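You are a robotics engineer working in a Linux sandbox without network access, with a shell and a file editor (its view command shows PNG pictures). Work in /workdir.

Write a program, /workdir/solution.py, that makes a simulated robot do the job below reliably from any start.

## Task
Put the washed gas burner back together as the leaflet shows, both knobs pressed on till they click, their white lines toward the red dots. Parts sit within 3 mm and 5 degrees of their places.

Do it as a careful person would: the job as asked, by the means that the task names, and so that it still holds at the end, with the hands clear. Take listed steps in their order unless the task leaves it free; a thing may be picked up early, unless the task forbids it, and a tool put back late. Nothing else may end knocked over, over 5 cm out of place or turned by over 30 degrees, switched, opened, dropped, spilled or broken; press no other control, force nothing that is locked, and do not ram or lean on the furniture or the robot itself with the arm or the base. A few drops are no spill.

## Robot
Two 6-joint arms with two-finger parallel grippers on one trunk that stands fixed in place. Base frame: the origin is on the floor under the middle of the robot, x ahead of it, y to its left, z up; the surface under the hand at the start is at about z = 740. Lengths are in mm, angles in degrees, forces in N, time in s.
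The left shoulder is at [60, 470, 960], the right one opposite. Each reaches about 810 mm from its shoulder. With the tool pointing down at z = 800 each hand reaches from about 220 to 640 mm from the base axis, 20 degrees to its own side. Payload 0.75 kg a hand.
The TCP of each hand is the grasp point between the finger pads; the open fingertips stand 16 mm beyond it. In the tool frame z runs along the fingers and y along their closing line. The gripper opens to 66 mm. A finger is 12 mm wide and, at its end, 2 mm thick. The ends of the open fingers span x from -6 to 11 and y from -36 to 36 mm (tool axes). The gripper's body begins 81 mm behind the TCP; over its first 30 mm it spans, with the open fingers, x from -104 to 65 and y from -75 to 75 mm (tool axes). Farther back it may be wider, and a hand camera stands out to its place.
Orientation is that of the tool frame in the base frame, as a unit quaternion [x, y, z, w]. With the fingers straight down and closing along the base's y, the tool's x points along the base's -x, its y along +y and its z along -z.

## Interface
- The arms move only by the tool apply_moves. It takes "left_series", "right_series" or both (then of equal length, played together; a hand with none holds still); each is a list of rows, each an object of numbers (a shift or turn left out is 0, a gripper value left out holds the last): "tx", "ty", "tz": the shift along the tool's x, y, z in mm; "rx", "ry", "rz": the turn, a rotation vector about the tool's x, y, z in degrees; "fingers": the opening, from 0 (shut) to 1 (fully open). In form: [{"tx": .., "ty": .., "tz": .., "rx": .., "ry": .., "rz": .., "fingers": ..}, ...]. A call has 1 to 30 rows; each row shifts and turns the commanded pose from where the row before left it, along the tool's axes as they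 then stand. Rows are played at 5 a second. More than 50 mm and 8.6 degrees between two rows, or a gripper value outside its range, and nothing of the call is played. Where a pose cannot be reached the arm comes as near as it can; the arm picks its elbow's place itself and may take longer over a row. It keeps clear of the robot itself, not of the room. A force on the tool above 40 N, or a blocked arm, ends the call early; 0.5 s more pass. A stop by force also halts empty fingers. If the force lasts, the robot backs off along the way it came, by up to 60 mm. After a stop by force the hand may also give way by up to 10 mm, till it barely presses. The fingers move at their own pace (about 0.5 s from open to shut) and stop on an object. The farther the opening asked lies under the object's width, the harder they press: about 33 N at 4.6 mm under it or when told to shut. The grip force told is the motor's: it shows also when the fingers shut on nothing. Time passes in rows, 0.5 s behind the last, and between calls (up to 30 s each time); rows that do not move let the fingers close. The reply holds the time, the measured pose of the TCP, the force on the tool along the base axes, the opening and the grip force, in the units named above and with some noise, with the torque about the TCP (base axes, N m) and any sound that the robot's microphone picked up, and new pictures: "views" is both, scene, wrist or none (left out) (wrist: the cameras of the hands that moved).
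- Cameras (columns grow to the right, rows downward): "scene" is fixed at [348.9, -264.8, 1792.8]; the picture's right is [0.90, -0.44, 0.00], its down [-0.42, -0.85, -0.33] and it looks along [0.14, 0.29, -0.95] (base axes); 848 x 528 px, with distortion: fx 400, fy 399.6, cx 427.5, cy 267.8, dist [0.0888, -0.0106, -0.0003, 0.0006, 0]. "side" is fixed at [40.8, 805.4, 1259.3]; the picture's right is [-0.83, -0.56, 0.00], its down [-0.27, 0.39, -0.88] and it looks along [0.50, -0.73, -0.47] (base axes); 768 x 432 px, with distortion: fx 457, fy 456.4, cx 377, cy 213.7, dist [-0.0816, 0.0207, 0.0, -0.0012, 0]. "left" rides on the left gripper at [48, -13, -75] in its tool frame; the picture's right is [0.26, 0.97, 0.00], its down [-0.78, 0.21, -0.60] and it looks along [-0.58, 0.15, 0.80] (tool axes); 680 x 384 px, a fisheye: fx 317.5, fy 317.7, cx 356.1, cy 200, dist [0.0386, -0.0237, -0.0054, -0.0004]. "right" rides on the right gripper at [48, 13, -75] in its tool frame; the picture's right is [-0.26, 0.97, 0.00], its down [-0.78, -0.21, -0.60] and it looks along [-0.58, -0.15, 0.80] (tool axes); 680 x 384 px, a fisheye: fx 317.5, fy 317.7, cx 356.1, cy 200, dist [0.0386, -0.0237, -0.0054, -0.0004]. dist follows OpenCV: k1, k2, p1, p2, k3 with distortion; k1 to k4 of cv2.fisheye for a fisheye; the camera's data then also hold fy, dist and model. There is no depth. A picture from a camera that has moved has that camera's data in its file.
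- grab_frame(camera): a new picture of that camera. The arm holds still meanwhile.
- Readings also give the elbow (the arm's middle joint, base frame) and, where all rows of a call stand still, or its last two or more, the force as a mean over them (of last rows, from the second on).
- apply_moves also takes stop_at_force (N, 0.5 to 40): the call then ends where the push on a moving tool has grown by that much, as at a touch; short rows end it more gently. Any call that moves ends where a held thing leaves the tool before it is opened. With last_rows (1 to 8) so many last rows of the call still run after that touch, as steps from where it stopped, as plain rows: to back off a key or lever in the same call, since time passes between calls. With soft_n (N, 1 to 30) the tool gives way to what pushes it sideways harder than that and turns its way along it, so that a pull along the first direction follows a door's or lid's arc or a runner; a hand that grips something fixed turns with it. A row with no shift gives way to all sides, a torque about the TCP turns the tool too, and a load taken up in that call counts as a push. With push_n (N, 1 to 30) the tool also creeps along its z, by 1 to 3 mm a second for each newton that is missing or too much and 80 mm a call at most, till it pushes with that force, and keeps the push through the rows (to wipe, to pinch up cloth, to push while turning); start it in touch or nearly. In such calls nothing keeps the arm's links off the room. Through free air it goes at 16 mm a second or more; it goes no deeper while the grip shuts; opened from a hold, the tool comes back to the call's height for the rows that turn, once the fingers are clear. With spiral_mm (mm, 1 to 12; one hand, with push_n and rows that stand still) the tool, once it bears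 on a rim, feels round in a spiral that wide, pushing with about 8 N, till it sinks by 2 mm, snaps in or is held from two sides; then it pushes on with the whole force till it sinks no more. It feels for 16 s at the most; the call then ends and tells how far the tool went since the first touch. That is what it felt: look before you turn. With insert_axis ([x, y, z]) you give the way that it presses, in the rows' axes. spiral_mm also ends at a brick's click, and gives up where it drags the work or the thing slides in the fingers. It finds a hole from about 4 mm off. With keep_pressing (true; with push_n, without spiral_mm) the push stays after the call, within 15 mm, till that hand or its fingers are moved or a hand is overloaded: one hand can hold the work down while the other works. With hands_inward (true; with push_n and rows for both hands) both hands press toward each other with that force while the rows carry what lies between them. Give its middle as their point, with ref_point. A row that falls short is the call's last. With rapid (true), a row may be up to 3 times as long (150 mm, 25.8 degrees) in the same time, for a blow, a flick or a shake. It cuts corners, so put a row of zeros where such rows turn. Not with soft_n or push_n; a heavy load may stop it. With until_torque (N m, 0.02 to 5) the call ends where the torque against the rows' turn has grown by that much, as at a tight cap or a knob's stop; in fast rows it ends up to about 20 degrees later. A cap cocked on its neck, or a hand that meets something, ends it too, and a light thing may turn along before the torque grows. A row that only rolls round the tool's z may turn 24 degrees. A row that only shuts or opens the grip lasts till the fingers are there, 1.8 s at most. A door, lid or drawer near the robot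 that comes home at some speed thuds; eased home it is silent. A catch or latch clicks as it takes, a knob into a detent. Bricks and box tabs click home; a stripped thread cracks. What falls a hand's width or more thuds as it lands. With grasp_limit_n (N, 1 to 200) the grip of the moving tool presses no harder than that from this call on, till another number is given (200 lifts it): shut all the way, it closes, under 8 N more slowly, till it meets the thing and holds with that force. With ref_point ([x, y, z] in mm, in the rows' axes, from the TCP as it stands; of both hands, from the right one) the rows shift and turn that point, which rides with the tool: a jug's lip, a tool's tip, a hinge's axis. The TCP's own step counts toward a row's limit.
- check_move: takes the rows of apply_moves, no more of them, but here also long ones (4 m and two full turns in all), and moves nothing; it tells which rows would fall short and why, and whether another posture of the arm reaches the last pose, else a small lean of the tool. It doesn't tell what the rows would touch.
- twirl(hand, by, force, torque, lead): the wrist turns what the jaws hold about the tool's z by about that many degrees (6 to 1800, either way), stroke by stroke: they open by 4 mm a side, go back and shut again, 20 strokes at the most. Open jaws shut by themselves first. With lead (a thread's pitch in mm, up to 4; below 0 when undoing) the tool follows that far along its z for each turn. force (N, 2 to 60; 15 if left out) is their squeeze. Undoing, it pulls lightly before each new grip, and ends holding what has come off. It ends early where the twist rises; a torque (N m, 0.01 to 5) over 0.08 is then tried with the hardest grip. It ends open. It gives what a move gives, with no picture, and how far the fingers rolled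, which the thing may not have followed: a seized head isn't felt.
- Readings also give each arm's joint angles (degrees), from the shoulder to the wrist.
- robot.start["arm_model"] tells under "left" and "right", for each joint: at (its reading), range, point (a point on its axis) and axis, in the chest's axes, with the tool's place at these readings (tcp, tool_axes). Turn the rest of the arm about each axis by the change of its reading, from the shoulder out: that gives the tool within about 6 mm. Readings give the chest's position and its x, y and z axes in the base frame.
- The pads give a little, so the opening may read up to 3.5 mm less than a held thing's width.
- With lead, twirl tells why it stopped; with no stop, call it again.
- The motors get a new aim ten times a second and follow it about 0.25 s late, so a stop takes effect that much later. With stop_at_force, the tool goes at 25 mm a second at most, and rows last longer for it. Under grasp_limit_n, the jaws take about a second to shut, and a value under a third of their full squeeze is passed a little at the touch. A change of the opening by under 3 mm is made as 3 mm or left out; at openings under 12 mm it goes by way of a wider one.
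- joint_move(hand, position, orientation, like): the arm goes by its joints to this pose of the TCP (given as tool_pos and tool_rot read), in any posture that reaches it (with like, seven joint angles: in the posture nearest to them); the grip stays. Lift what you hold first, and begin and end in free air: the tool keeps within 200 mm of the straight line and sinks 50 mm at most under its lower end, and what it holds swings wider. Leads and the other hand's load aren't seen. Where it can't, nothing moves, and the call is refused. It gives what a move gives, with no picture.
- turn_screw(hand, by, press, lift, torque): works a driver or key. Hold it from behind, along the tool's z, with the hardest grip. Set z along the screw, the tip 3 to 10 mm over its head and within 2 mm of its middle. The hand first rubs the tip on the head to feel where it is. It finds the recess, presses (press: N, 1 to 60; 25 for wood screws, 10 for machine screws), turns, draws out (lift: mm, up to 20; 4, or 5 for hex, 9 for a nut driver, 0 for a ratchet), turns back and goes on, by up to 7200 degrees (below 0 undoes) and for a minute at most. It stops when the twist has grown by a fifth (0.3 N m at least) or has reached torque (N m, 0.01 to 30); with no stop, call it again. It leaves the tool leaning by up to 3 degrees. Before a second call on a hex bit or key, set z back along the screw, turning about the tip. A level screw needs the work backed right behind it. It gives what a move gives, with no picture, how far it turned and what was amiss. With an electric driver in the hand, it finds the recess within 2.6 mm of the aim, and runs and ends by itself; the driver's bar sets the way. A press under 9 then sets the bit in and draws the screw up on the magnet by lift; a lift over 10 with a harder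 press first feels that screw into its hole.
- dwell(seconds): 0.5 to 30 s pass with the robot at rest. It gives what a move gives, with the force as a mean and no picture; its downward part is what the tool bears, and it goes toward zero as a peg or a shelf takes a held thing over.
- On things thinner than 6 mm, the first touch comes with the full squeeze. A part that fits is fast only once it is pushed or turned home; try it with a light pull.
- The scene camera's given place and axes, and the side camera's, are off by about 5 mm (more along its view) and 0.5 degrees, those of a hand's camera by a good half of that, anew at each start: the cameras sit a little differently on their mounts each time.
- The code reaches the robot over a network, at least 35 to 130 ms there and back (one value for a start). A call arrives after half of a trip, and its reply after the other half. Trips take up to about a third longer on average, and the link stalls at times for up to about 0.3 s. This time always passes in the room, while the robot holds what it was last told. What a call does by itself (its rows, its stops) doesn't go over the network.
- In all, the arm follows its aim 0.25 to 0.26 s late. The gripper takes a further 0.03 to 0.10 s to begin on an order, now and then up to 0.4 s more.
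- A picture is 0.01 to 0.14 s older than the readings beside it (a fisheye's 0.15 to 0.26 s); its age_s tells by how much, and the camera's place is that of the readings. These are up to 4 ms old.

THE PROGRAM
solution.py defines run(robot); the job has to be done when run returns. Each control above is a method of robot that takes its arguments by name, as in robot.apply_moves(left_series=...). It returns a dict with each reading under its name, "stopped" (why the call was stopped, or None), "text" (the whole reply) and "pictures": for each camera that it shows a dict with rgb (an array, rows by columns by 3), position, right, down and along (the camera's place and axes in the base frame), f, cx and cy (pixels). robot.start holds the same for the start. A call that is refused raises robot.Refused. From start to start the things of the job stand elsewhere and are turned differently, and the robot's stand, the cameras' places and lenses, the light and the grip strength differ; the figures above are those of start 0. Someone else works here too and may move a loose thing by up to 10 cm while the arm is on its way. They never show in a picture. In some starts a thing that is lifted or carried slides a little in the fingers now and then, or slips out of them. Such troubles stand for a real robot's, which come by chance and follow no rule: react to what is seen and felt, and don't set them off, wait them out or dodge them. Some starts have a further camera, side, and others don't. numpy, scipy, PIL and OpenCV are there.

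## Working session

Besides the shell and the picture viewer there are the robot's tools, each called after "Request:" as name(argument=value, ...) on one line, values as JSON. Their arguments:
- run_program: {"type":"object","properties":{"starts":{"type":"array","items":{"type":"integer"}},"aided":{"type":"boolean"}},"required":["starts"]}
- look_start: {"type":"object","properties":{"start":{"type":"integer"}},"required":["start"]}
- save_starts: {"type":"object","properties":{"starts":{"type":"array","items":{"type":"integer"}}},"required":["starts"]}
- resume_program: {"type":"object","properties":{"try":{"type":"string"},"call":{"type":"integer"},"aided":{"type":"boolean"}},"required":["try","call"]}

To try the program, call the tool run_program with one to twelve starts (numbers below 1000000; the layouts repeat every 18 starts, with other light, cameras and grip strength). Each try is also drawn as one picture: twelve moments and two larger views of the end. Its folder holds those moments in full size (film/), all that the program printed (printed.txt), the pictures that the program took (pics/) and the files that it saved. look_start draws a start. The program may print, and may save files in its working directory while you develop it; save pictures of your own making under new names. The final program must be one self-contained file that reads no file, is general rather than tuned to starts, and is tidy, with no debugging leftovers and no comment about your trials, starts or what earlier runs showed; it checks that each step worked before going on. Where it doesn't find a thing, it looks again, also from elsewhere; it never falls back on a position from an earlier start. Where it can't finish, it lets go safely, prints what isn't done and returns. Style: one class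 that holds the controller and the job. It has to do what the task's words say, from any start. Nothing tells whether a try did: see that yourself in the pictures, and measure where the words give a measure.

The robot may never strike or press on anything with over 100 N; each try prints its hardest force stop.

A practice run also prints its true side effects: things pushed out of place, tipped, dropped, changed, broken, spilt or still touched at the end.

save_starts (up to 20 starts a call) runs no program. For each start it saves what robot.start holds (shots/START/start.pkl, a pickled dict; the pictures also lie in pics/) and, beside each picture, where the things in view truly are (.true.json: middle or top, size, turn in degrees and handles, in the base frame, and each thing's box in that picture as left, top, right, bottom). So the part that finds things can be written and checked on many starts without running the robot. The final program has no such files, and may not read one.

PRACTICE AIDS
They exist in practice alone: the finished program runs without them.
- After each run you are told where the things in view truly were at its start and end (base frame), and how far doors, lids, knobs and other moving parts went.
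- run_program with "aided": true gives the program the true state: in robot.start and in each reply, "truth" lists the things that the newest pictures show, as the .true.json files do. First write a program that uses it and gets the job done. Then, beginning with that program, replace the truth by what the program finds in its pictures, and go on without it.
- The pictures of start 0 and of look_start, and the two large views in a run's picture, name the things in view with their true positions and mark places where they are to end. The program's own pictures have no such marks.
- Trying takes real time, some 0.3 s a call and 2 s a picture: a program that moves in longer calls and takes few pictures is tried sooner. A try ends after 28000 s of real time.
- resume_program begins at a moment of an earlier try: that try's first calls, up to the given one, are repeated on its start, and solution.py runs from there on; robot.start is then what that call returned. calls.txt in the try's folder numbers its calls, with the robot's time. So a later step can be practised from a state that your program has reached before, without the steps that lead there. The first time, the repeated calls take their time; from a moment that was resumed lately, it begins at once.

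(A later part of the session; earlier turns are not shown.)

```bash
cd /workdir; cat -n src/d_job.py | sed -n 1,420p
```

```text
     1	# -------------------------------------------------------------------------------------------- job
     2	
     3	ROW = ('tx', 'ty', 'tz', 'rx', 'ry', 'rz')
     4	FULL_OPENING = 66.0
     5	DOWN = np.array([0, 0, -1.0])
     6	STRIDE = 3.0           # one step of a slow approach
     7	HOVER = 16             # the gap under a part at the last look before it goes in
     8	REGRASP = 4.0          # what one more grasp costs in a plan
     9	SLANTS = [(0.45, 0.55, 0.7), (0.1, 0.75, 0.65), (0.7, 0.3, 0.65)]   # ways to look at a part
    10	MEETING = shift(380, 0, 1070)   # where a part goes from hand to hand
    11	WORK_AREA = (530, 150), (330, 690)   # its middle and half its size; beyond lie another job's things
    12	STANDOFF = 80          # how far from their grasps the hands start and end that
    13	SLIDES = np.array([*product((-7.5, -5, -2.5, 0), (-3.5, 0, 3.5)),   # down and aside in the pads
    14	                   *product(np.arange(2.5, 21, 2.5), [0])])
    15	SIDES = {'left': 1, 'right': -1}
    16	PARKED = {'left': shift(290, 620, 1010) @ pointing(30, 0),
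    17	          'right': shift(290, -620, 1010) @ pointing(-30, 0)}
    18	
    19	# What is calibrated: for each arm six joint offsets and the twist of its camera, then the base.
    20	ARM_SIGMAS = [1, 1, 1, 3, 3, 3, 2.5, 2.5, 4, 0.35, 0.35, 0.35]
    21	BASE_SIGMAS = [25, 25, 0.7, 5]
    22	VIEW_SIGMAS = [0.3, 0.3, 0.3, 0.08, 0.08, 0.08]   # what is left unexplained in each picture
    23	
    24	BODY_POINTS = cloud(BASE_BODY + GAS_INLET, 10)
    25	BASE_POINTS = np.vstack([cloud(BASE, 5), BODY_POINTS[BODY_POINTS[:, 2] > -45]])
    26	RIM_POINTS, HOLDER_POINTS = cloud(TRAY_RIM, 4), cloud(HOLDER)
    27	LEAFLET_POINTS, STAND_POINTS = cloud(LEAFLET, 20), cloud(ROBOT_STAND, 20)
    28	
    29	# The leaflet's order: each kind of part with its seat in the base's axes.
    30	STEPS = [(BOWL, np.eye(4)), *((TUBE, at) for at in NOZZLES), (HEAD, shift(0, 0, 12)),
    31	         (RING, shift(0, 0, 47.3)), (CROWN, shift(0, 0, 47.3)), (CAP, shift(0, 0, 66)),
    32	         *((PRONG, at) for at in SOCKETS), *((KNOB, at) for at in SPINDLES)]
    33	
    34	# Each kind, how many there are, and the tray (left or right) about which they are sought first.
    35	STOCK = [(BOWL, 1, 0), (HEAD, 1, 0), (TUBE, 2, 0), (KNOB, 2, 0),
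    36	         (PRONG, 4, 1), (RING, 1, 1), (CROWN, 1, 1), (CAP, 1, 1)]
    37	
    38	
    39	class Setback(Exception):
    40	    """A step did not work out."""
    41	    weight = 1
    42	
    43	
    44	class Halt(Setback):
    45	    """An arm was stopped on its way."""
    46	
    47	
    48	class DeadEnd(Setback):
    49	    """Trying once more is not likely to help."""
    50	    weight = 4
    51	
    52	
    53	class BurnerJob:
    54	    """Calibrates both arms on the burner's base, then fits the parts one by one."""
    55	
    56	    def __init__(self, robot):
    57	        self.robot = robot
    58	        self.arms = [self._new_arm(index, name) for index, name in enumerate(SIDES)]
    59	        self.pass_tables, self.done, self.flaws = {}, 0, []
    60	        self._forget()
    61	
    62	    def _new_arm(self, index, name):
    63	        start, first = self.robot.start, 12 * index
    64	        arm = Record(index=index, name=name, joint_slots=np.s_[first:first + 6],
    65	                     camera_slots=np.s_[first + 6:first + 12], bias=np.zeros(6), held=None,
    66	                     adrift=False)
    67	        self._read(arm, start)
    68	        arm.command = arm.joints
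    69	        arm.mount = between(forward(name, arm.joints), camera_pose(start['pictures'][name]))
    70	        return arm
    71	
    72	    def _forget(self):
    73	        """Starts over with no calibration and nothing found."""
    74	        self.state = np.r_[np.zeros(24), 500, 0, PLATE, 0]
    75	        self.cov = np.diag(np.array(2 * ARM_SIGMAS + BASE_SIGMAS, float) ** 2)
    76	        self.prior, self.views, self.scene_fix = None, [], np.eye(4)
    77	        self.trays, self.leaflet, self.parts = [], None, []
    78	
    79	    # ---------------------------------------------------------------------------------- the robot
    80	
    81	    @staticmethod
    82	    def _read(arm, reply):
    83	        """Takes over the readings; the joint angles are sharpened by the tool's finer one."""
    84	        arm.angles = list(reply[arm.name + '_joint angles'])
    85	        joints = np.delete(arm.angles, 2) * JOINT_SIGNS[arm.name]
    86	        rates = jacobian(arm.name, joints)
    87	        miss = reply[arm.name + '_tool_pos'] - forward(arm.name, joints)[:3, 3]
    88	        arm.joints = joints + rates.T @ np.linalg.solve(rates @ rates.T + 6 * np.eye(3), miss)
    89	        arm.opening = reply[arm.name + '_opening']
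    90	        arm.push = reply[arm.name + '_contact_force'][2]
    91	
    92	    def _tool(self, arm, joints=None):
    93	        joints = arm.joints if joints is None else joints
    94	        return forward(arm.name, joints + self.state[arm.joint_slots])
    95	
    96	    def _joints(self, arm, tool):
    97	        return backward(arm.name, tool) - self.state[arm.joint_slots]
    98	
    99	    def _mount(self, arm):
   100	        return arm.mount @ twist(self.state[arm.camera_slots])
   101	
   102	    def _miss(self, arm, goal, point):
   103	        """How far a point that rides with the tool is from where the tool's goal puts it."""
   104	        return (goal - self._tool(arm))[:3] @ np.r_[point, 1]
   105	
   106	    def _play(self, arm, commands, opening=None, rest=1, **options):
   107	        """Sends the arm through these joint commands and minds what it holds."""
   108	        path = [arm.command]
   109	        for command in commands:
   110	            step = untwist(between(*forward(arm.name, np.array([path[-1], command]))))
   111	            pieces = int(max(np.linalg.norm(step[:3]) / 46, np.linalg.norm(step[3:]) / 8)) + 1
   112	            path += list(np.linspace(path[-1], command, pieces + 1)[1:])
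   113	        poses = forward(arm.name, np.array(path + [path[-1]] * rest))
   114	        rows = [dict(zip(ROW, step)) for step in untwist(between(poses[:-1], poses[1:])).tolist()]
   115	        if opening is not None:
   116	            rows[len(commands) // 3]['fingers'] = float(np.clip(opening / FULL_OPENING, 0, 1))
   117	        for first in range(0, len(rows), 30):
   118	            try:
   119	                options[arm.name + '_series'] = rows[first:first + 30]
   120	                reply = self.robot.apply_moves(**options)
   121	            except self.robot.Refused as refusal:
   122	                arm.command, arm.adrift = arm.joints, True
   123	                raise Setback(f'a move of the {arm.name} arm was refused ({refusal})') from None
   124	            self._read(arm, reply)
   125	            halted = reply['stopped'] or 'out of reach' in reply['text']
   126	            arm.command, arm.adrift = arm.joints if halted else path[-1], arm.adrift or halted
   127	            self._mind_load(arm, reply)
   128	            if halted:
   129	                short = untwist(between(forward(arm.name, arm.joints), poses[-1]))
   130	                if reply['stopped'] or (np.abs(short) > (25, 25, 25, 6, 6, 6)).any():
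   131	                    raise Halt(f'the {arm.name} arm was halted ({reply["stopped"] or "reach"})')
   132	                break
   133	
   134	    def _mind_load(self, arm, reply):
   135	        part = arm.held
   136	        if part:
   137	            part.pose = self._tool(arm) @ part.grip
   138	            part.clicked |= part.kind is KNOB and 'snap' in reply['text']
   139	            if arm.opening < 0.4 * part.hold.width or 'left the tool' in (reply['stopped'] or ''):
   140	                arm.held, part.dropped, part.known = None, True, False
   141	                part.pose = self._grounded(part.kind, part.pose)
   142	                raise Setback(f'the {part.kind.name} slipped out of the hand')
   143	
   144	    def _follow(self, arm, path, opening=None):
   145	        """Moves along a path of joint angles, each command led ahead by the joint's lag.
   146	
   147	        What is left of the lag at the end goes into the arm's bias for the next moves.
   148	        """
   149	        path = np.vstack([arm.joints, path])
   150	        steps = untwist(between(*(forward(arm.name, ends) for ends in (path[:-1], path[1:]))))
   151	        length = np.r_[0, np.cumsum(np.maximum(np.linalg.norm(steps[:, :3], axis=1) / 36,
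   152	                                               np.linalg.norm(steps[:, 3:], axis=1) / 7) + 1e-9)]
   153	        eased = 1 - np.cos(np.linspace(0, np.pi, int(1.57 * length[-1] + 0.8) + 2))
   154	        path = np.array([np.interp(eased / 2 * length[-1], length, q) for q in path.T]).T
   155	        sags, plays = lags(arm.name, path)
   156	        lead, way, turned_at, commands = arm.command - path[0] - sags[0], np.zeros(6), path[0], []
   157	        for k in range(1, len(path)):
   158	            ahead = path[min(k + 2, len(path) - 1)] - path[k - 1]
   159	            turning = (np.abs(ahead) > 0.025) & (np.sign(ahead) != way)
   160	            turned_at = np.where(turning, path[k - 1], turned_at)
   161	            way = np.where(turning, np.sign(ahead), way)
   162	            lead = np.where(way, arm.bias + way * plays[k], lead)
   163	            commands += [path[n] + sags[n] + lead for n in range(k - (k == 1), k + 1)]
   164	        self._play(arm, commands, opening)
   165	        say('   move', arm.name, len(commands), 'miss', (self._tool(arm) - self._tool(arm, path[-1]))[:3, 3], 'dq', arm.joints - path[-1], 'mid', arm.bias)  #D
   166	        if arm.adrift:
   167	            self._command(arm, commands[-1])
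   168	        else:
   169	            slid = (arm.joints - turned_at) * way > 0.3
   170	            arm.bias = arm.bias + 0.4 * slid * np.clip(path[-1] - arm.joints, -0.6, 0.6)
   171	
   172	    def _command(self, arm, joints):
   173	        """Sets the command outright, which makes it known exactly again."""
   174	        goal = forward(arm.name, joints)
   175	        spin = Rotation.from_matrix(goal[:3, :3]).as_quat()
   176	        try:
   177	            reply = self.robot.joint_move(hand=arm.name, position=goal[:3, 3].tolist(),
   178	                                          orientation=spin.tolist(), like=arm.angles)
   179	        except self.robot.Refused:
   180	            return
   181	        self._read(arm, reply)
   182	        arm.command, arm.adrift = arm.joints if reply['stopped'] else joints, False
   183	        self._mind_load(arm, reply)
   184	
   185	    def _straight(self, arm, joints, goal):
   186	        """Joint angles along the straight way from a posture to a tool pose, within their range."""
   187	        start = self._tool(arm, joints)
   188	        tools = start @ twist(np.linspace(0, 1, 9)[1:, None] * untwist(between(start, goal)))
   189	        path = np.unwrap(np.vstack([joints, self._joints(arm, tools)]), period=360, axis=0)
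   190	        return np.clip(path, LOWEST_JOINTS - 4, HIGHEST_JOINTS + 2)
   191	
   192	    def _move(self, arm, goal):
   193	        self._follow(arm, self._straight(arm, arm.joints, goal)[1:])
   194	
   195	    def _creep(self, arm, goal, point, way, force=lambda ahead: 7, aside=lambda ahead: 0):
   196	        """Moves a point that rides with the tool along a line to its goal, in corrected steps.
   197	
   198	        It ends at a click, or where something holds it back with the force that is allowed at
   199	        that distance from the goal; likewise it may keep aside. Returns the way that it took.
   200	        """
   201	        tool, misses, stalled = self._tool(arm), [self._miss(arm, goal, point)], 0.0
   202	        sag, play = lags(arm.name, arm.joints)
   203	        pace = self._joints(arm, shift(STRIDE * way) @ tool) - arm.joints
   204	        sense = np.sign(pace) * (np.abs(pace) > 0.04) * (0, 1, 1, 0, 0, 0)
   205	        loose = sense * (arm.joints + sag + arm.bias - arm.command) + 0.75 * play
   206	        command = arm.command + sense * np.maximum(loose, 0)
   207	        for _ in range(50):
   208	            ahead = misses[-1] @ way
   209	            if ahead < 0.9 or arm.held and arm.held.clicked:
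   210	                break
   211	            stride = np.clip(ahead, 1.5, STRIDE)
   212	            step = stride * way + 0.45 * (misses[-1] - ahead * way + aside(ahead)) * (stalled < 6)
   213	            command = backward(arm.name, shift(step) @ forward(arm.name, command))
   214	            try:
   215	                self._play(arm, [command], rest=0)
   216	            except Halt:
   217	                stalled = np.inf
   218	            misses.append(self._miss(arm, goal, point))
   219	            stalled = max(stalled + stride - 1.5 * (ahead - misses[-1] @ way), 0)
   220	            say('   creep', -misses[-1], 'stalled', float(stalled), 'push', arm.push)  #D
   221	            limit = force(misses[-1] @ way)
   222	            if stalled > 6 + 1.5 * limit or stalled > 2 and arm.push > limit:
   223	                break
   224	        return -np.array(misses)
   225	
   226	    def _raised(self, arm, tool, height):
   227	        """The tool pose lifted to a height, and drawn in as far as its reach then asks."""
   228	        lifted = shift(0, 0, max(height - tool[2, 3], 0)) @ tool
   229	        wrist = lifted[:3, 3] - HAND_LENGTH * lifted[:3, 2] - SHOULDERS[arm.name]
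   230	        excess = np.hypot(*wrist[:2]) - np.sqrt(max(597 ** 2 - wrist[2] ** 2, 0))
   231	        return shift(*-unit(wrist[:2]) * max(excess, 0), 0) @ lifted
   232	
   233	    def _travel(self, arm, goal, opening=None):
   234	        """Goes up, across and down to a tool pose, high enough to clear everything."""
   235	        start, points = self._tool(arm), self._obstacles(arm.held)
   236	        load = arm.held and (arm.held.grip, arm.held.kind.low, arm.held.kind.high)
   237	        wide = max(arm.opening, opening or 0)
   238	        best = None
   239	        for lift in (0, 25, 50, 80, 120, 170):
   240	            height = max(start[2, 3], goal[2, 3]) + lift
   241	            up = self._straight(arm, arm.joints, self._raised(arm, start, height))
   242	            down = self._straight(arm, self._joints(arm, goal), self._raised(arm, goal, height))
   243	            across = np.linspace(up[-1], down[-1], 24)
   244	            tools = self._tool(arm, across)
   245	            gap = np.minimum(clearance(tools, points, 0, wide, load), self._headroom(tools, wide))
   246	            if best is None or gap.min() > best + 3:
   247	                best, path = gap.min(), np.vstack([up[1:], across, down[-2::-1]])
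   248	            if best > 25:
   249	                break
   250	        self._follow(arm, path, opening)
   251	
   252	    def _park(self, *arms):
   253	        """Takes the arms out of the way."""
   254	        for arm in arms:
   255	            goal = PARKED[arm.name]
   256	            if np.linalg.norm((forward(arm.name, arm.joints) - goal)[:3, 3]) > 40:
   257	                arm.adrift = arm.adrift or not arm.held
   258	                self._travel(arm, self._tool(arm, backward(arm.name, goal)),
   259	                             None if arm.held else FULL_OPENING)
   260	
   261	    def _other(self, arm):
   262	        return self.arms[1 - arm.index]
   263	
   264	    def _holder(self, part):
   265	        return next((arm for arm in self.arms if arm.held is part), None)
   266	
   267	    # ----------------------------------------------------------------------------------- the room
   268	
   269	    @property
   270	    def base(self):
   271	        return shift(self.state[24:27]) @ turn('z', self.state[27])
   272	
   273	    @property
   274	    def holders(self):
   275	        return [part.home for part in self.parts if part.kind is PRONG]
   276	
   277	    def _floor(self, points):
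   278	        """The height of what lies under each point: the plate, a tray or the table."""
   279	        heights = np.full(points.shape[:-1], TABLE)
   280	        for pose, mesh, top in [*((tray, TRAY[0], TRAY_FLOOR) for tray in self.trays),
   281	                                (self.base, BASE_BODY[0], PLATE)]:
   282	            own = apply(np.linalg.inv(pose), points)[..., :2]
   283	            inside = (own > mesh.points.min(0)[:2]) & (own < mesh.points.max(0)[:2])
   284	            heights[inside.all(-1)] = top
   285	        return heights + self.state[26] - PLATE
   286	
   287	    def _grounded(self, kind, pose):
   288	        """The pose moved up or down till the part rests on what lies under it."""
   289	        points = apply(pose, kind.skin.data)
   290	        return shift(0, 0, self._floor(points.mean(0)[None])[0] - points[:, 2].min()) @ pose
   291	
   292	    def _headroom(self, tools, opening):
   293	        """How far the hand stays above the floor; the fingertips may come 8 mm closer."""
   294	        corners = apply(tools, hand_corners(opening))
   295	        heights = corners[..., 2] - self._floor(corners)
   296	        heights[:, -4:] += 8 * (heights[:, -4:] > 0.8)
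   297	        return heights.min(1)
   298	
   299	    def _obstacles(self, part=None, pose=None):
   300	        """Points on all that is in the way but the part and, at a pose, what seats it there."""
   301	        others = [other for other in self.parts if other is not part]
   302	        seats = np.vstack([apply(self.base, BASE_POINTS),
   303	                           *(apply(holder, HOLDER_POINTS) for holder in self.holders),
   304	                           *(apply(other.pose, other.kind.points) for other in others
   305	                             if other.seat is not None)])
   306	        if pose is not None:
   307	            gaps, _ = part.kind.skin.query(apply(np.linalg.inv(pose), seats), distance_upper_bound=6)
   308	            seats = seats[gaps > 5]
   309	        clouds = [STAND_POINTS, seats, *(apply(tray, RIM_POINTS) for tray in self.trays),
   310	                  *(apply(other.pose, other.kind.points) for other in others if other.seat is None)]
   311	        if self.leaflet is not None:
   312	            clouds.append(apply(self.leaflet, LEAFLET_POINTS))
   313	        return np.vstack(clouds)
   314	
   315	    def _screens(self, thing=None):
   316	        """The shapes that may hide a thing, or the base if no thing is named."""
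   317	        screens = [(part.kind.shape[:1], part.pose) for part in self.parts
   318	                   if part is not thing and part.known]
   319	        if thing is not None:
   320	            screens += [(BASE_BODY + BASE[:5], self.base), (LEAFLET, self.leaflet),
   321	                        *((HOLDER, at) for at in self.holders)]
   322	        return screens
   323	
   324	    # ------------------------------------------------------------------------------------ looking
   325	
   326	    def _look(self, arm):
   327	        shot = self.robot.grab_frame(camera=arm.name)['pictures'][arm.name]
   328	        picture = develop(shot, self._tool(arm) @ self._mount(arm))
   329	        mask_fingers(picture, self._mount(arm), arm.opening)
   330	        picture.arm, picture.joints = arm, arm.joints
   331	        return picture
   332	
   333	    def _overview(self):
   334	        self._park(*self.arms)
   335	        shot = self.robot.grab_frame(camera='scene')['pictures']['scene']
   336	        return develop(shot, self.scene_fix @ camera_pose(shot))
   337	
   338	    def _viewpoints(self, arm, target, distance, margin=22, aim=0):
   339	        """Tool poses from which the hand's camera faces a point, and how awkward each is."""
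   340	        turns = np.array([pointing(yaw, lean) for yaw in range(0, 360, 20)
   341	                          for lean in (-35, -20, -5, 10, 25, 40)])
   342	        sights = (turns @ self._mount(arm) @ turn('x', aim))[:, :3]
   343	        tools = shift(target - distance * sights[..., 2] - sights[..., 3]) @ turns
   344	        costs = strain(self._joints(arm, tools))
   345	        gaps = np.minimum(clearance(tools, self._obstacles(), 0, FULL_OPENING),
   346	                          self._headroom(tools, FULL_OPENING))
   347	        return tools, np.where(gaps > margin, costs, np.inf)
   348	
   349	    def _look_at(self, part, pose, sight, wide=False):
   350	        """A picture of a part at a pose, by the hand that best looks along a way in its axes."""
   351	        pose, aim = pose @ shift(part.kind.middle), 12 if wide else 18
   352	        distance = 290 if wide else 160 + 0.6 * (part.kind.high - part.kind.low).max()
   353	        choices = []
   354	        for arm in self.arms:
   355	            tools, costs = self._viewpoints(arm, pose[:3, 3], distance, aim=aim)
   356	            cameras = tools @ self._mount(arm) @ turn('x', aim)
   357	            costs += 4 * np.linalg.norm(np.abs(between(pose, cameras)[:, :3, 2]) - sight, axis=1)
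   358	            costs += 6 * np.any([hides(mesh, between(at, pose)[:3, 3], between(at, cameras)[:, :3, 3])
   359	                                 for shape, at in self._screens(part) for mesh in shape], 0)
   360	            costs += np.abs(self._joints(arm, tools) - arm.joints)[:, 5] / 150
   361	            costs += np.linalg.norm(pose[:3, 3] - SHOULDERS[arm.name]) / 50
   362	            choices.append((np.inf if arm.held else costs.min(), arm, tools[costs.argmin()]))
   363	        cost, arm, tool = min(choices, key=lambda choice: choice[0])
   364	        if cost == np.inf:
   365	            return None
   366	        self._park(self._other(arm))
   367	        self._travel(arm, tool, FULL_OPENING)
   368	        return self._look(arm)
   369	
   370	    def _base_views(self, arm, joints):
   371	        """The base's pose in a camera's axes, and how it changes with the calibrated values."""
   372	        states = self.state + 1e-3 * np.vstack([np.zeros(28), np.eye(28)])
   373	        cameras = (forward(arm.name, joints + states[:, arm.joint_slots]) @ arm.mount
   374	                   @ twist(states[:, arm.camera_slots]))
   375	        views = between(cameras, shift(states[:, 24:27]) @ turn('z', states[:, 27]))
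   376	        return views[0], untwist(between(views[0], views[1:])).T / 1e-3
   377	
   378	    def _measure_base(self, picture, search=0):
   379	        """Measures the base in a hand's picture and refines the calibration with it.
   380	
   381	        Returns the base's pose as this picture shows it, or None where it does not show it.
   382	        """
   383	        view, rates = self._base_views(picture.arm, picture.joints)
   384	        noise = spread(VIEW_SIGMAS, np.linalg.inv(view))
   385	        cov, start, screens = rates @ self.cov @ rates.T + noise, None, self._screens()
   386	        if search:
   387	            stances = shift(0, 0, self.state[26]) @ turn('z', self.state[27] + np.arange(-9, 10, 3))
   388	            places = scan(picture, BASE, stances, self.state[24:26], (search, search), 4, 1)
   389	            if not places:
   390	                return None
   391	            start = match_marks(picture, BASE, self.base, cov, places[0][1], screens)
   392	        result = fit(picture, BASE, self.base, cov, start, screens, (3, 2, 1.5))
   393	        say('base', picture.arm.name, result.quality, result.count, untwist(between(self.base, result.pose)))  #D
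   394	        if result.quality < 0.5 or result.count < (120 if search else 25):
   395	            return None
   396	        soften = np.linalg.inv(np.eye(6) + result.info @ noise)
   397	        seen = between(picture.pose, result.pose)
   398	        self.views.append(Record(arm=picture.arm, joints=picture.joints, seen=seen,
   399	                                 info=soften @ result.info, pull=soften @ result.pull))
   400	        self._adjust()
   401	        picture.pose = self._tool(picture.arm, picture.joints) @ self._mount(picture.arm)
   402	        return picture.pose @ seen
   403	
   404	    def _adjust(self):
   405	        """Solves for the calibration that best explains all views of the base."""
   406	        first, weight = self.prior
   407	        for _ in range(3):
   408	            info, pull = weight.copy(), weight @ (first - self.state)
   409	            for view in self.views:
   410	                expected, rates = self._base_views(view.arm, view.joints)
   411	                info += rates.T @ view.info @ rates
   412	                pull += rates.T @ (view.info @ untwist(between(expected, view.seen)) + view.pull)
   413	            step = np.linalg.solve(info, pull)
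   414	            self.state = self.state + step
   415	            if np.abs(step).max() < 0.3:
   416	                break
   417	        self.cov = np.linalg.inv(info)
   418	
   419	    def _calibrate(self, arm):
   420	        """Looks at the base from well-spread orientations of the hand."""
```

```bash
cd /workdir; cat -n src/d_job.py | sed -n 420,780p
```

```text
   420	        """Looks at the base from well-spread orientations of the hand."""
   421	        self._park(self._other(arm))
   422	        used, good = [], 0
   423	        for attempt in range(14):
   424	            target = apply(self.base, np.array([(-55., 0, 0)]))[0]
   425	            distance = (200, 250)[attempt % 2] if good else 270
   426	            tools, costs = self._viewpoints(arm, target, distance, 25 if good > 1 else 45)
   427	            if used:
   428	                apart = [np.linalg.norm(untwist(between(tool, tools))[:, 3:], axis=1) for tool in used]
   429	                costs -= np.minimum(np.min(apart, 0), 90) / 15
   430	            if costs.min() < np.inf:
   431	                used.append(tools[costs.argmin()])
   432	                with suppress(Setback):
   433	                    self._travel(arm, used[-1], FULL_OPENING)
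   434	                    good += self._measure_base(self._look(arm), 70 if good < 4 else 0) is not None
   435	            if good == 7:
   436	                return
   437	        raise Setback(f'the {arm.name} camera does not find the base')
   438	
   439	    def _adopt(self, part, result, picture):
   440	        """Takes over a fit. A round part keeps its spin, unless it is a knob and shows its line."""
   441	        spin = 0 if part.kind is PRONG else -heading(between(part.pose, result.pose))
   442	        part.pose, part.cov = result.pose @ turn('z', spin), result.cov
   443	        if part.kind is KNOB:
   444	            spin = read_line(picture, part.pose, self._screens(part))
   445	            part.pose, part.line_seen = part.pose @ turn('z', spin or 0), spin is not None
   446	
   447	    def _measure(self, part, picture):
   448	        """Refines a resting part's pose with a picture. Returns how well it shows there, or 0."""
   449	        cov = part.cov + spread([1.5, 1.5, 0.5, 0.2, 0.2, 1], level_axes(part.kind, part.pose))
   450	        result = hunt(picture, part.kind.shape, part.pose, cov, self._screens(part))
   451	        say('measure', part.kind.name, result.quality, result.count, result.pose[:3, 3], heading(result.pose), float(tilt(result.pose)), (result.pose - part.pose)[:3, 3])  #D
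   452	        if result.quality < 0.5 or result.count < 20:
   453	            return 0
   454	        self._adopt(part, result, picture)
   455	        if self._blind(part) and tilt(part.pose) < 30:
   456	            return 0
   457	        share = result.count / len(outline(picture, part.kind.shape, part.pose).points)
   458	        return result.quality * min(0.4 + 0.7 * share, 1)
   459	
   460	    def _measure_held(self, arm, picture):
   461	        """Measures how the part sits in the hand; it is taken to have slid only where it shows.
   462	
   463	        It may have sunk by its weight, been pushed up by its seat, or swung between the pads.
   464	        """
   465	        part, tool = arm.held, self._tool(arm)
   466	        kind, screens = part.kind, self._screens(part)
   467	        row, column = divmod(part.grasp, len(kind.spins))
   468	        expected = tool @ squared(part.grip, kind.grasps[row, column])
   469	        pad = between(expected, tool @ PAD)
   470	        sway = 3 if kind in (BOWL, RING) or part.hold.risk > 5 else 0.5
   471	        aside = unit(np.cross(DOWN, tool[:3, 1]))
   472	        ways = np.c_[[np.cross(tool[:3, 1], aside), aside] @ expected[:3, :3], np.zeros((2, 3))]
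   473	        steady = spread([1, 0.4, 1, sway, 1.5, sway], pad)
   474	        slid = spread([1.5, 0.4, 1.5, sway, 3, sway], pad) + 16 * np.outer(ways[0], ways[0])
   475	        swung = spread([5, 0.5, 5, 2 * sway, 15, 2 * sway], pad) + 3 * slid
   476	
   477	        def attempt(cov, start=None, reaches=(5, 3, 2, 1.5)):
   478	            return fit(picture, kind.shape, expected, cov, start, screens, reaches, folds=True)
   479	
   480	        def merit(result):
   481	            away = untwist(between(expected, result.pose))
   482	            surprise = np.sqrt(away @ np.linalg.solve(slid, away) / max(result.count, 1))
   483	            shown = min(result.count / max(results[0].count, 1), 1)
   484	            return result.support * np.sqrt(shown) - 0.4 * surprise
   485	
   486	        results = [attempt(steady, None, (2, 1.5)), attempt(steady)]
   487	        if max(result.support for result in results) < 0.92:
   488	            results += [attempt(slid, start) for start in expected @ twist(SLIDES @ ways)]
   489	            results += [attempt(swung, start)
   490	                        for start in guesses(picture, kind.shape, expected, swung, screens)]
   491	        best = max(results, key=merit)
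   492	        say('held', results[0].support, best.support, best.count, untwist(between(tool @ PAD, best.pose @ pad)), 'opening', arm.opening)  #D
   493	        part.pose, part.cov = tool @ part.grip, steady
   494	        if best.support > 0.45 and best.count > 20:
   495	            self._adopt(part, best, picture)
   496	            part.grip = between(tool, part.pose)
   497	            likeness = (part.grip @ kind.grasps[row])[:, :3, :3].trace(0, 1, 2)
   498	            part.grasp = row * len(kind.spins) + likeness.argmax()
   499	
   500	    def _measure_placed(self, part, seat, picture):
   501	        """Measures a part that was let go on its seat. Returns whether the picture shows it."""
   502	        kind = part.kind
   503	        self._measure_base(picture)
   504	        place, screens = self.base @ seat, self._screens(part)
   505	        if kind is not PRONG:
   506	            place = place @ turn('z', heading(between(place, part.pose)))
   507	        play = spread([0.8, 0.8, 0.6, 1.5, 2.5, 1] if kind is PRONG else [1, 1, 0.7, 1, 1, 1])
   508	        part.pose, part.cov = place @ shift(0, 0, 1.5), spread([4, 4, 5, 5, 5, 5])
   509	        best = steady = hunt(picture, kind.shape, place, play, screens)
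   510	        astray = hunt(picture, kind.shape, part.pose, part.cov, screens)
   511	        if astray.quality > best.quality + 0.15 and astray.count > 0.6 * best.count:
   512	            best = astray
   513	        say('placed', kind.name, steady.quality, best.quality, best.count, untwist(between(place, best.pose)))  #D
   514	        shown = best.quality > 0.55 and best.count > 20
   515	        if shown:
   516	            self._adopt(part, best, picture)
   517	        return shown
   518	
   519	    def _sits(self, part, seat, slack=3.5):
   520	        """Whether the part, as last measured, is on its seat; one that is cocked stands proud."""
   521	        off, points = between(self.base @ seat, part.pose), part.kind.points
   522	        rise = (apply(off, points) - points)[:, 2].max()
   523	        say('sits', float(rise), off[:3, 3], float(tilt(off)), heading(off))  #D
   524	        return (rise < slack and np.hypot(*off[:2, 3]) < 6 and tilt(off) < 2.5 + slack
   525	                and (part.kind not in KEYED or abs(heading(off)) < 1 + slack)
   526	                and (part.kind is not KNOB or part.line_seen and part.clicked))
   527	
   528	    def _confirm(self, part, seat, picture=None):
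   529	        """Whether a part that was let go sits; where a picture leaves doubt, it looks again."""
   530	        views = (self._look_at(part, self.base @ seat, sight) for sight in SLANTS)
   531	        for picture in filter(None, chain([picture], views)):
   532	            if self._measure_placed(part, seat, picture) and self._sits(part, seat):
   533	                part.seat = seat
   534	                return True
   535	        return False
   536	
   537	    # ------------------------------------------------------------------------------------ finding
   538	
   539	    def _find_base(self, picture):
   540	        stances = shift(0, 0, PLATE) @ turn('z', np.arange(-20, 21, 5))
   541	        _, pose = scan(picture, BASE, stances, (500, 0), (220, 280), 4, 1)[0]
   542	        pose = fit(picture, BASE, pose, spread([5, 5, 0.01, 0.01, 0.01, 4]), reaches=(3, 2, 1.5)).pose
   543	        self.state[24:] = *pose[:3, 3], heading(pose)
   544	        self.prior = self.state.copy(), np.linalg.inv(self.cov)
   545	
   546	    def _find_fixtures(self, picture):
   547	        x, y = self.state[24:26]
   548	        stances = shift(0, 0, TABLE) @ turn('z', np.arange(-15, 16, 3))
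   549	        self.trays = []
   550	        for side in (1, -1):
   551	            _, pose = scan(picture, TRAY, stances, (x - 20, y + side * 310), (130, 120), 5, 1)[0]
   552	            self.trays.append(fit(picture, TRAY, pose, spread([8, 8, 0.1, 0.1, 0.1, 2]),
   553	                                  others=[(BASE_BODY, self.base)]).pose)
   554	        stances = shift(0, 0, TABLE + 2) @ turn('z', np.arange(-24, 25, 3))
   555	        merit, pose = scan(picture, LEAFLET, stances, (x + 230, y), (80, 200), 8, 1)[0]
   556	        self.leaflet = pose if merit > 0.4 else shift(x + 190, y, TABLE)
   557	
   558	    def _sightings(self, part, picture, centre, extent, count):
   559	        """Likely poses of a part within a rectangle, best first; known things are passed over."""
   560	        kind, places = part.kind, []
   561	        for other in self.parts:
   562	            if other.known and other is not part:
   563	                picture = without(picture, apply(other.pose, other.kind.points))
   564	        for level in (TRAY_FLOOR, PLATE)[:1 + part.dropped]:
   565	            for stances in [kind.upright, *kind.fallen * part.dropped]:
   566	                shape = kind.marks if stances is kind.upright else kind.shape
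   567	                found = scan(picture, shape, shift(0, 0, level) @ stances, centre, extent, 3, 9)
   568	                places += [(merit, level, pose) for merit, pose in found]
   569	        poses = [self._grounded(kind, pose)
   570	                 for _, level, pose in sorted(places, key=lambda place: -place[0])
   571	                 if abs(self._floor(middle(kind, pose)[None])[0] - level) < 10
   572	                 and self._vacant(part, pose)]
   573	        return poses[:count]
   574	
   575	    def _vacant(self, part, pose):
   576	        """Whether a part could be at a pose, as nothing else is known to be there."""
   577	        taken = [(apply(self.base, GAS_INLET[0].points).mean(0), 45),
   578	                 *((middle(other.kind, other.pose), 15)
   579	                   for other in self.parts if other is not part and other.known)]
   580	        spot = middle(part.kind, pose)
   581	        return (spot[1] > min(self.state[25], 0) - 545
   582	                and all(np.linalg.norm((spot - at)[:2]) > room for at, room in taken))
   583	
   584	    def _survey(self, picture):
   585	        """Takes a first guess at each part's place from the scene camera."""
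   586	        for kind, count, tray in STOCK:
   587	            centre = self.trays[tray][:2, 3] + (50, 0)
   588	            for _ in range(count):
   589	                part = Record(kind=kind, seat=None, known=True, dropped=False, touched=False,
   590	                              inspected=False, clicked=False, line_seen=False,
   591	                              spurned=np.zeros((2, kind.grasps.size // 16)))
   592	                poses = self._sightings(part, picture, centre, (230, 200), 1)
   593	                self._suppose(part, poses[0] if poses else self.trays[tray])
   594	                part.home = part.pose
   595	                self.parts.append(part)
   596	
   597	    @staticmethod
   598	    def _suppose(part, pose, propped=False):
   599	        """Gives a part a rough pose. A prong in its holder hangs a little to its arm's side."""
   600	        sigmas = [5, 5, 0.7, 0.3, 0.3, 8]
   601	        if propped:
   602	            pose, sigmas = shift(0, 0, 5) @ pose, [5, 5, 6, 10, 10, 10]
   603	        elif part.kind is PRONG and tilt(pose) < 1:
   604	            pose, sigmas = pose @ shift(0, 0, 0.4) @ turn('y', -2.3), [5, 5, 0.7, 1, 1, 8]
   605	        elif part.kind is CAP or tilt(pose) > 1:
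   606	            sigmas = [5, 5, 0.7, 2, 2, 8]
   607	        part.pose, part.cov = pose, spread(sigmas, level_axes(part.kind, pose))
   608	
   609	    def _seek(self, part, pictures, centre, extent):
   610	        """Gives a part the pose about a place that the pictures bear out best, if there is one."""
   611	        best, part.known = (0.68, part.pose, part.cov), False
   612	        poses = [pose for picture in pictures
   613	                 for pose in self._sightings(part, picture, centre, (extent, extent), 5)]
   614	        for pose, propped in product(poses + [part.pose] * part.dropped, range(1 + part.dropped)):
   615	            self._suppose(part, pose, propped)
   616	            scores, spots = zip(*((self._measure(part, picture), middle(part.kind, part.pose))
   617	                                  for picture in pictures))
   618	            discord = max(np.linalg.norm(spots[-1] - spots[0]) - 2.5, 0)
   619	            score = np.mean(scores) - 0.015 * discord - 0.08 * propped - 0.03 * (tilt(pose) > 1)
   620	            if score > best[0] and self._vacant(part, part.pose):
   621	                best, part.known = (score, part.pose, part.cov), True
   622	        _, part.pose, part.cov = best
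   623	        say('sought', part.kind.name, part.known, best[0], middle(part.kind, part.pose), part.pose[:3, 2])  #D
   624	
   625	    def _take_stock(self, picture, centre, wanted):
   626	        """Measures the tray and the loose parts about a place, and seeks those that have gone."""
   627	        nearest = int(np.argmin([np.linalg.norm(tray[:2, 3] - centre) for tray in self.trays]))
   628	        for sigma in (10, 45):
   629	            cov = spread([sigma, sigma, 0.3, 0.1, 0.1, 1.5])
   630	            result = hunt(picture, TRAY, self.trays[nearest], cov, self._screens(TRAY))
   631	            say('tray', result.quality, result.count, (result.pose - self.trays[nearest])[:2, 3])  #D
   632	            if result.quality > 0.6 + sigma / 200 and result.count > 70:
   633	                self.trays[nearest] = result.pose
   634	                break
   635	        near = [part for part in self.parts if part.seat is None and part is not wanted
   636	                and np.linalg.norm(part.pose[:2, 3] - centre) < 110]
   637	        near = [wanted, *(part for part in near if self._in_view(part, picture))]
   638	        for part in near:
   639	            part.known = (part.known or not part.dropped) and self._measure(part, picture) > 0
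   640	        for part in near:
   641	            if not part.known:
   642	                part.dropped |= wanted.dropped
   643	                self._seek(part, [picture], centre, 130)
   644	            part.inspected |= part.known
   645	            if part.known and not part.touched and tilt(part.pose) < 8:
   646	                standing = shift(part.pose[:3, 3]) @ turn('z', heading(part.pose))
   647	                part.home = self._grounded(part.kind, standing)
   648	
   649	    def _in_view(self, part, picture):
   650	        """Whether the picture would show enough of a part at its pose to measure it."""
   651	        points = outline(picture, part.kind.shape, part.pose, 3, self._screens(part)).points
   652	        uv = project(picture, apply(between(picture.pose, part.pose), points))
   653	        return pixel(picture.free, uv).sum() > 28
   654	
   655	    def _places(self, part):
   656	        """Where to look for a part: where it was, where the scene camera suggests, then all over."""
   657	        yield part.pose
   658	        centre = self.state[24:26]
   659	        for _ in range(1 if part.dropped else 2):
   660	            poses = self._sightings(part, self._overview(), centre, (330, WORK_WIDTH), 20)
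   661	            for _ in range(4):
   662	                if poses:
   663	                    yield poses[0]
   664	                    poses = [pose for pose in poses if np.hypot(*(pose - poses[0])[:2, 3]) > 60]
   665	            part.dropped = True
   666	        for y, x in product((150, 300, 450, 0, -150, -300, -450), (340, 500, 660)):
   667	            yield self._grounded(part.kind, shift(x, centre[1] + y, 0))
   668	
   669	    def _locate(self, part):
   670	        """Finds a part with a hand's camera, and measures it and what stands around it.
   671	
   672	        How a dropped part lies is settled by two close looks, from above and from aslant.
   673	        """
   674	        kind = part.kind
   675	        for pose in self._places(part):
   676	            for attempt in range(3):
   677	                wide, centre = part.dropped and not attempt, middle(kind, pose)[:2]
   678	                standing = kind is PRONG and tilt(pose) < 20 and not part.dropped
   679	                picture = self._look_at(part, pose, SLANTS[0] if standing else np.abs(pose[2, :3]),
   680	                                        wide)
   681	                if picture is None:
   682	                    break
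   683	                self._take_stock(picture, centre, part)
   684	                if not part.known:
   685	                    break
   686	                pose, found = part.pose, middle(kind, part.pose)[:2]
   687	                if np.linalg.norm(found - centre) < 45 and not wide:
   688	                    if part.dropped:
   689	                        pictures = filter(None, [picture, self._look_at(part, pose, SLANTS[0])])
   690	                        self._seek(part, list(pictures), found, 24)
   691	                    if part.known:
   692	                        part.dropped = False
   693	                        return
   694	        raise DeadEnd(f'the {kind.name} is nowhere to be seen')
   695	
   696	    # ----------------------------------------------------------------------------------- planning
   697	
   698	    def _handling(self, part, grasps, pose, lift, graze=0):
   699	        """For each arm, the cost of each grasp of a part at a pose from which it is lifted.
   700	
   701	        At a high cost the hand may graze its surroundings so deeply.
   702	        """
   703	        kind, points = part.kind, self._obstacles(part, pose)
   704	        points = points[np.linalg.norm(points - pose[:3, 3], axis=1) < 280]
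   705	        tools = pose @ grasps
   706	        backs = shift([[(0, 0, -hold.approach)] for hold in kind.holds])
   707	        stages = np.array([tools, tools @ backs, shift(0, 0, lift) @ tools])
   708	        costs = np.array([strain(self._joints(arm, stages)).max(0) for arm in self.arms])
   709	        costs += (tilt(tools @ OVER) / 50) ** 2
   710	        for row, hold in enumerate(kind.holds):
   711	            headroom = self._headroom(tools[row], hold.opening) + 3
   712	            costs[:, row, headroom < 0.5] = np.inf
   713	            which = costs[:, row].min(0) < np.inf
   714	            if which.any():
   715	                gaps = np.min([clearance(stage[row, which], points, hold.width, hold.opening)
   716	                               for stage in stages] + [headroom[which]], 0)
   717	                crowding = 4 * ramp(gaps, 16, 2.5) ** 2 + 10 * np.maximum(2.5 - gaps, 0)
   718	                costs[:, row, which] += np.where(gaps > 0.5 - graze, crowding, np.inf)
   719	        return costs
   720	
   721	    def _station(self, part, pose, lift=HOVER):
   722	        """What it costs each arm with each grasp to bring a part to a pose, and to take it again.
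   723	
   724	        A round part may arrive at any spin, so a held one gets the spin that suits its hand.
   725	        """
   726	        kind, grasps, arm = part.kind, part.kind.grasps.copy(), self._holder(part)
   727	        if arm:
   728	            row, column = divmod(part.grasp, len(kind.spins))
   729	            grasps[row] = kind.spins @ np.linalg.inv(part.grip @ kind.spins[column])
   730	        taking = putting = self._handling(part, grasps, pose, lift)
   731	        if kind not in KEYED:
   732	            putting = np.broadcast_to(taking.min(2, keepdims=True), taking.shape)
   733	            if arm:
   734	                pose = pose @ kind.spins[taking[arm.index, row].argmin()] @ kind.spins[column].T
   735	        return Record(pose=pose, taking=taking.reshape(2, -1), putting=putting.reshape(2, -1))
   736	
   737	    def _rests(self, part):
   738	        """The stations at which a part can be set down, on the emptiest spot of each tray."""
   739	        kind, around = part.kind, cKDTree(self._obstacles(part)[:, :2])
   740	        grid = np.array(list(product(range(-120, 121, 15), range(-90, 91, 15), [0])))
   741	        stances = [] if kind is PRONG else list(turn('z', range(0, 360 if kind is KNOB else 1, 45)))
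   742	        if kind in (TUBE, PRONG):
   743	            stances += [stance for fallen in kind.fallen[:2] for stance in fallen[::2]]
   744	        poses = [part.home] if kind is PRONG else []
   745	        for tray in self.trays:
   746	            gaps = around.query(apply(tray, grid)[:, :2])[0] - (kind.high - kind.low).max() / 2
   747	            best = np.argmax(np.minimum(gaps, 55) - np.linalg.norm(grid, axis=1) / 8)
   748	            if gaps[best] > 5:
   749	                spot = tray @ shift(grid[best])
   750	                poses += [self._grounded(kind, spot @ stance) for stance in stances]
   751	        return [self._station(part, pose) for pose in poses]
   752	
   753	    @staticmethod
   754	    def _standoff(arm, tools, back=STANDOFF):
   755	        return shift(0, SIDES[arm.name] * 60, 0) @ tools @ shift(0, 0, -back)
   756	
   757	    def _pass_table(self, kind):
   758	        """For each left and right grasp, the cost of holding a part with both, and its pose then."""
   759	        if kind.name not in self.pass_tables:
   760	            grasps = kind.grasps.reshape(-1, 4, 4)
   761	            poses = np.tile(MEETING, (1500, 1, 1))
   762	            poses[:, :3, :3] = Rotation.random(len(poses), random_state=0).as_matrix()
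   763	            poses = poses @ shift(-kind.middle)
   764	            left, right = (np.array([self._meeting_strain(arm, poses @ grasp) for grasp in grasps])
   765	                           for arm in self.arms)
   766	            best = np.array([(row + right).argmin(1) for row in left])
   767	            costs = np.take_along_axis(left, best, 1) + np.take_along_axis(right, best.T, 1).T
   768	            gaps = np.zeros(costs.shape)
   769	            for k, grasp in enumerate(grasps):
   770	                gaps[k] = hand_gaps(kind, grasp, kind.holds[k // len(kind.spins)].width,
   771	                                    np.minimum(costs[k], costs[:, k]) < np.inf)
   772	            gaps = np.minimum(gaps, gaps.T)
   773	            costs += np.where(gaps > 6, 4 * ramp(gaps, 25, 6) ** 2, np.inf)
   774	            self.pass_tables[kind.name] = Record(costs=costs, poses=poses, best=best)
   775	        return self.pass_tables[kind.name]
   776	
   777	    def _meeting_strain(self, arm, tools):
   778	        """How awkward it is to hold a part for the other hand; each has to keep to its side."""
   779	        costs = np.full(len(tools), np.inf, np.float32)
   780	        fair = (tools[:, 1, 2] * SIDES[arm.name] < -0.35) & (tools[:, 2, 2] < 0.2)
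```

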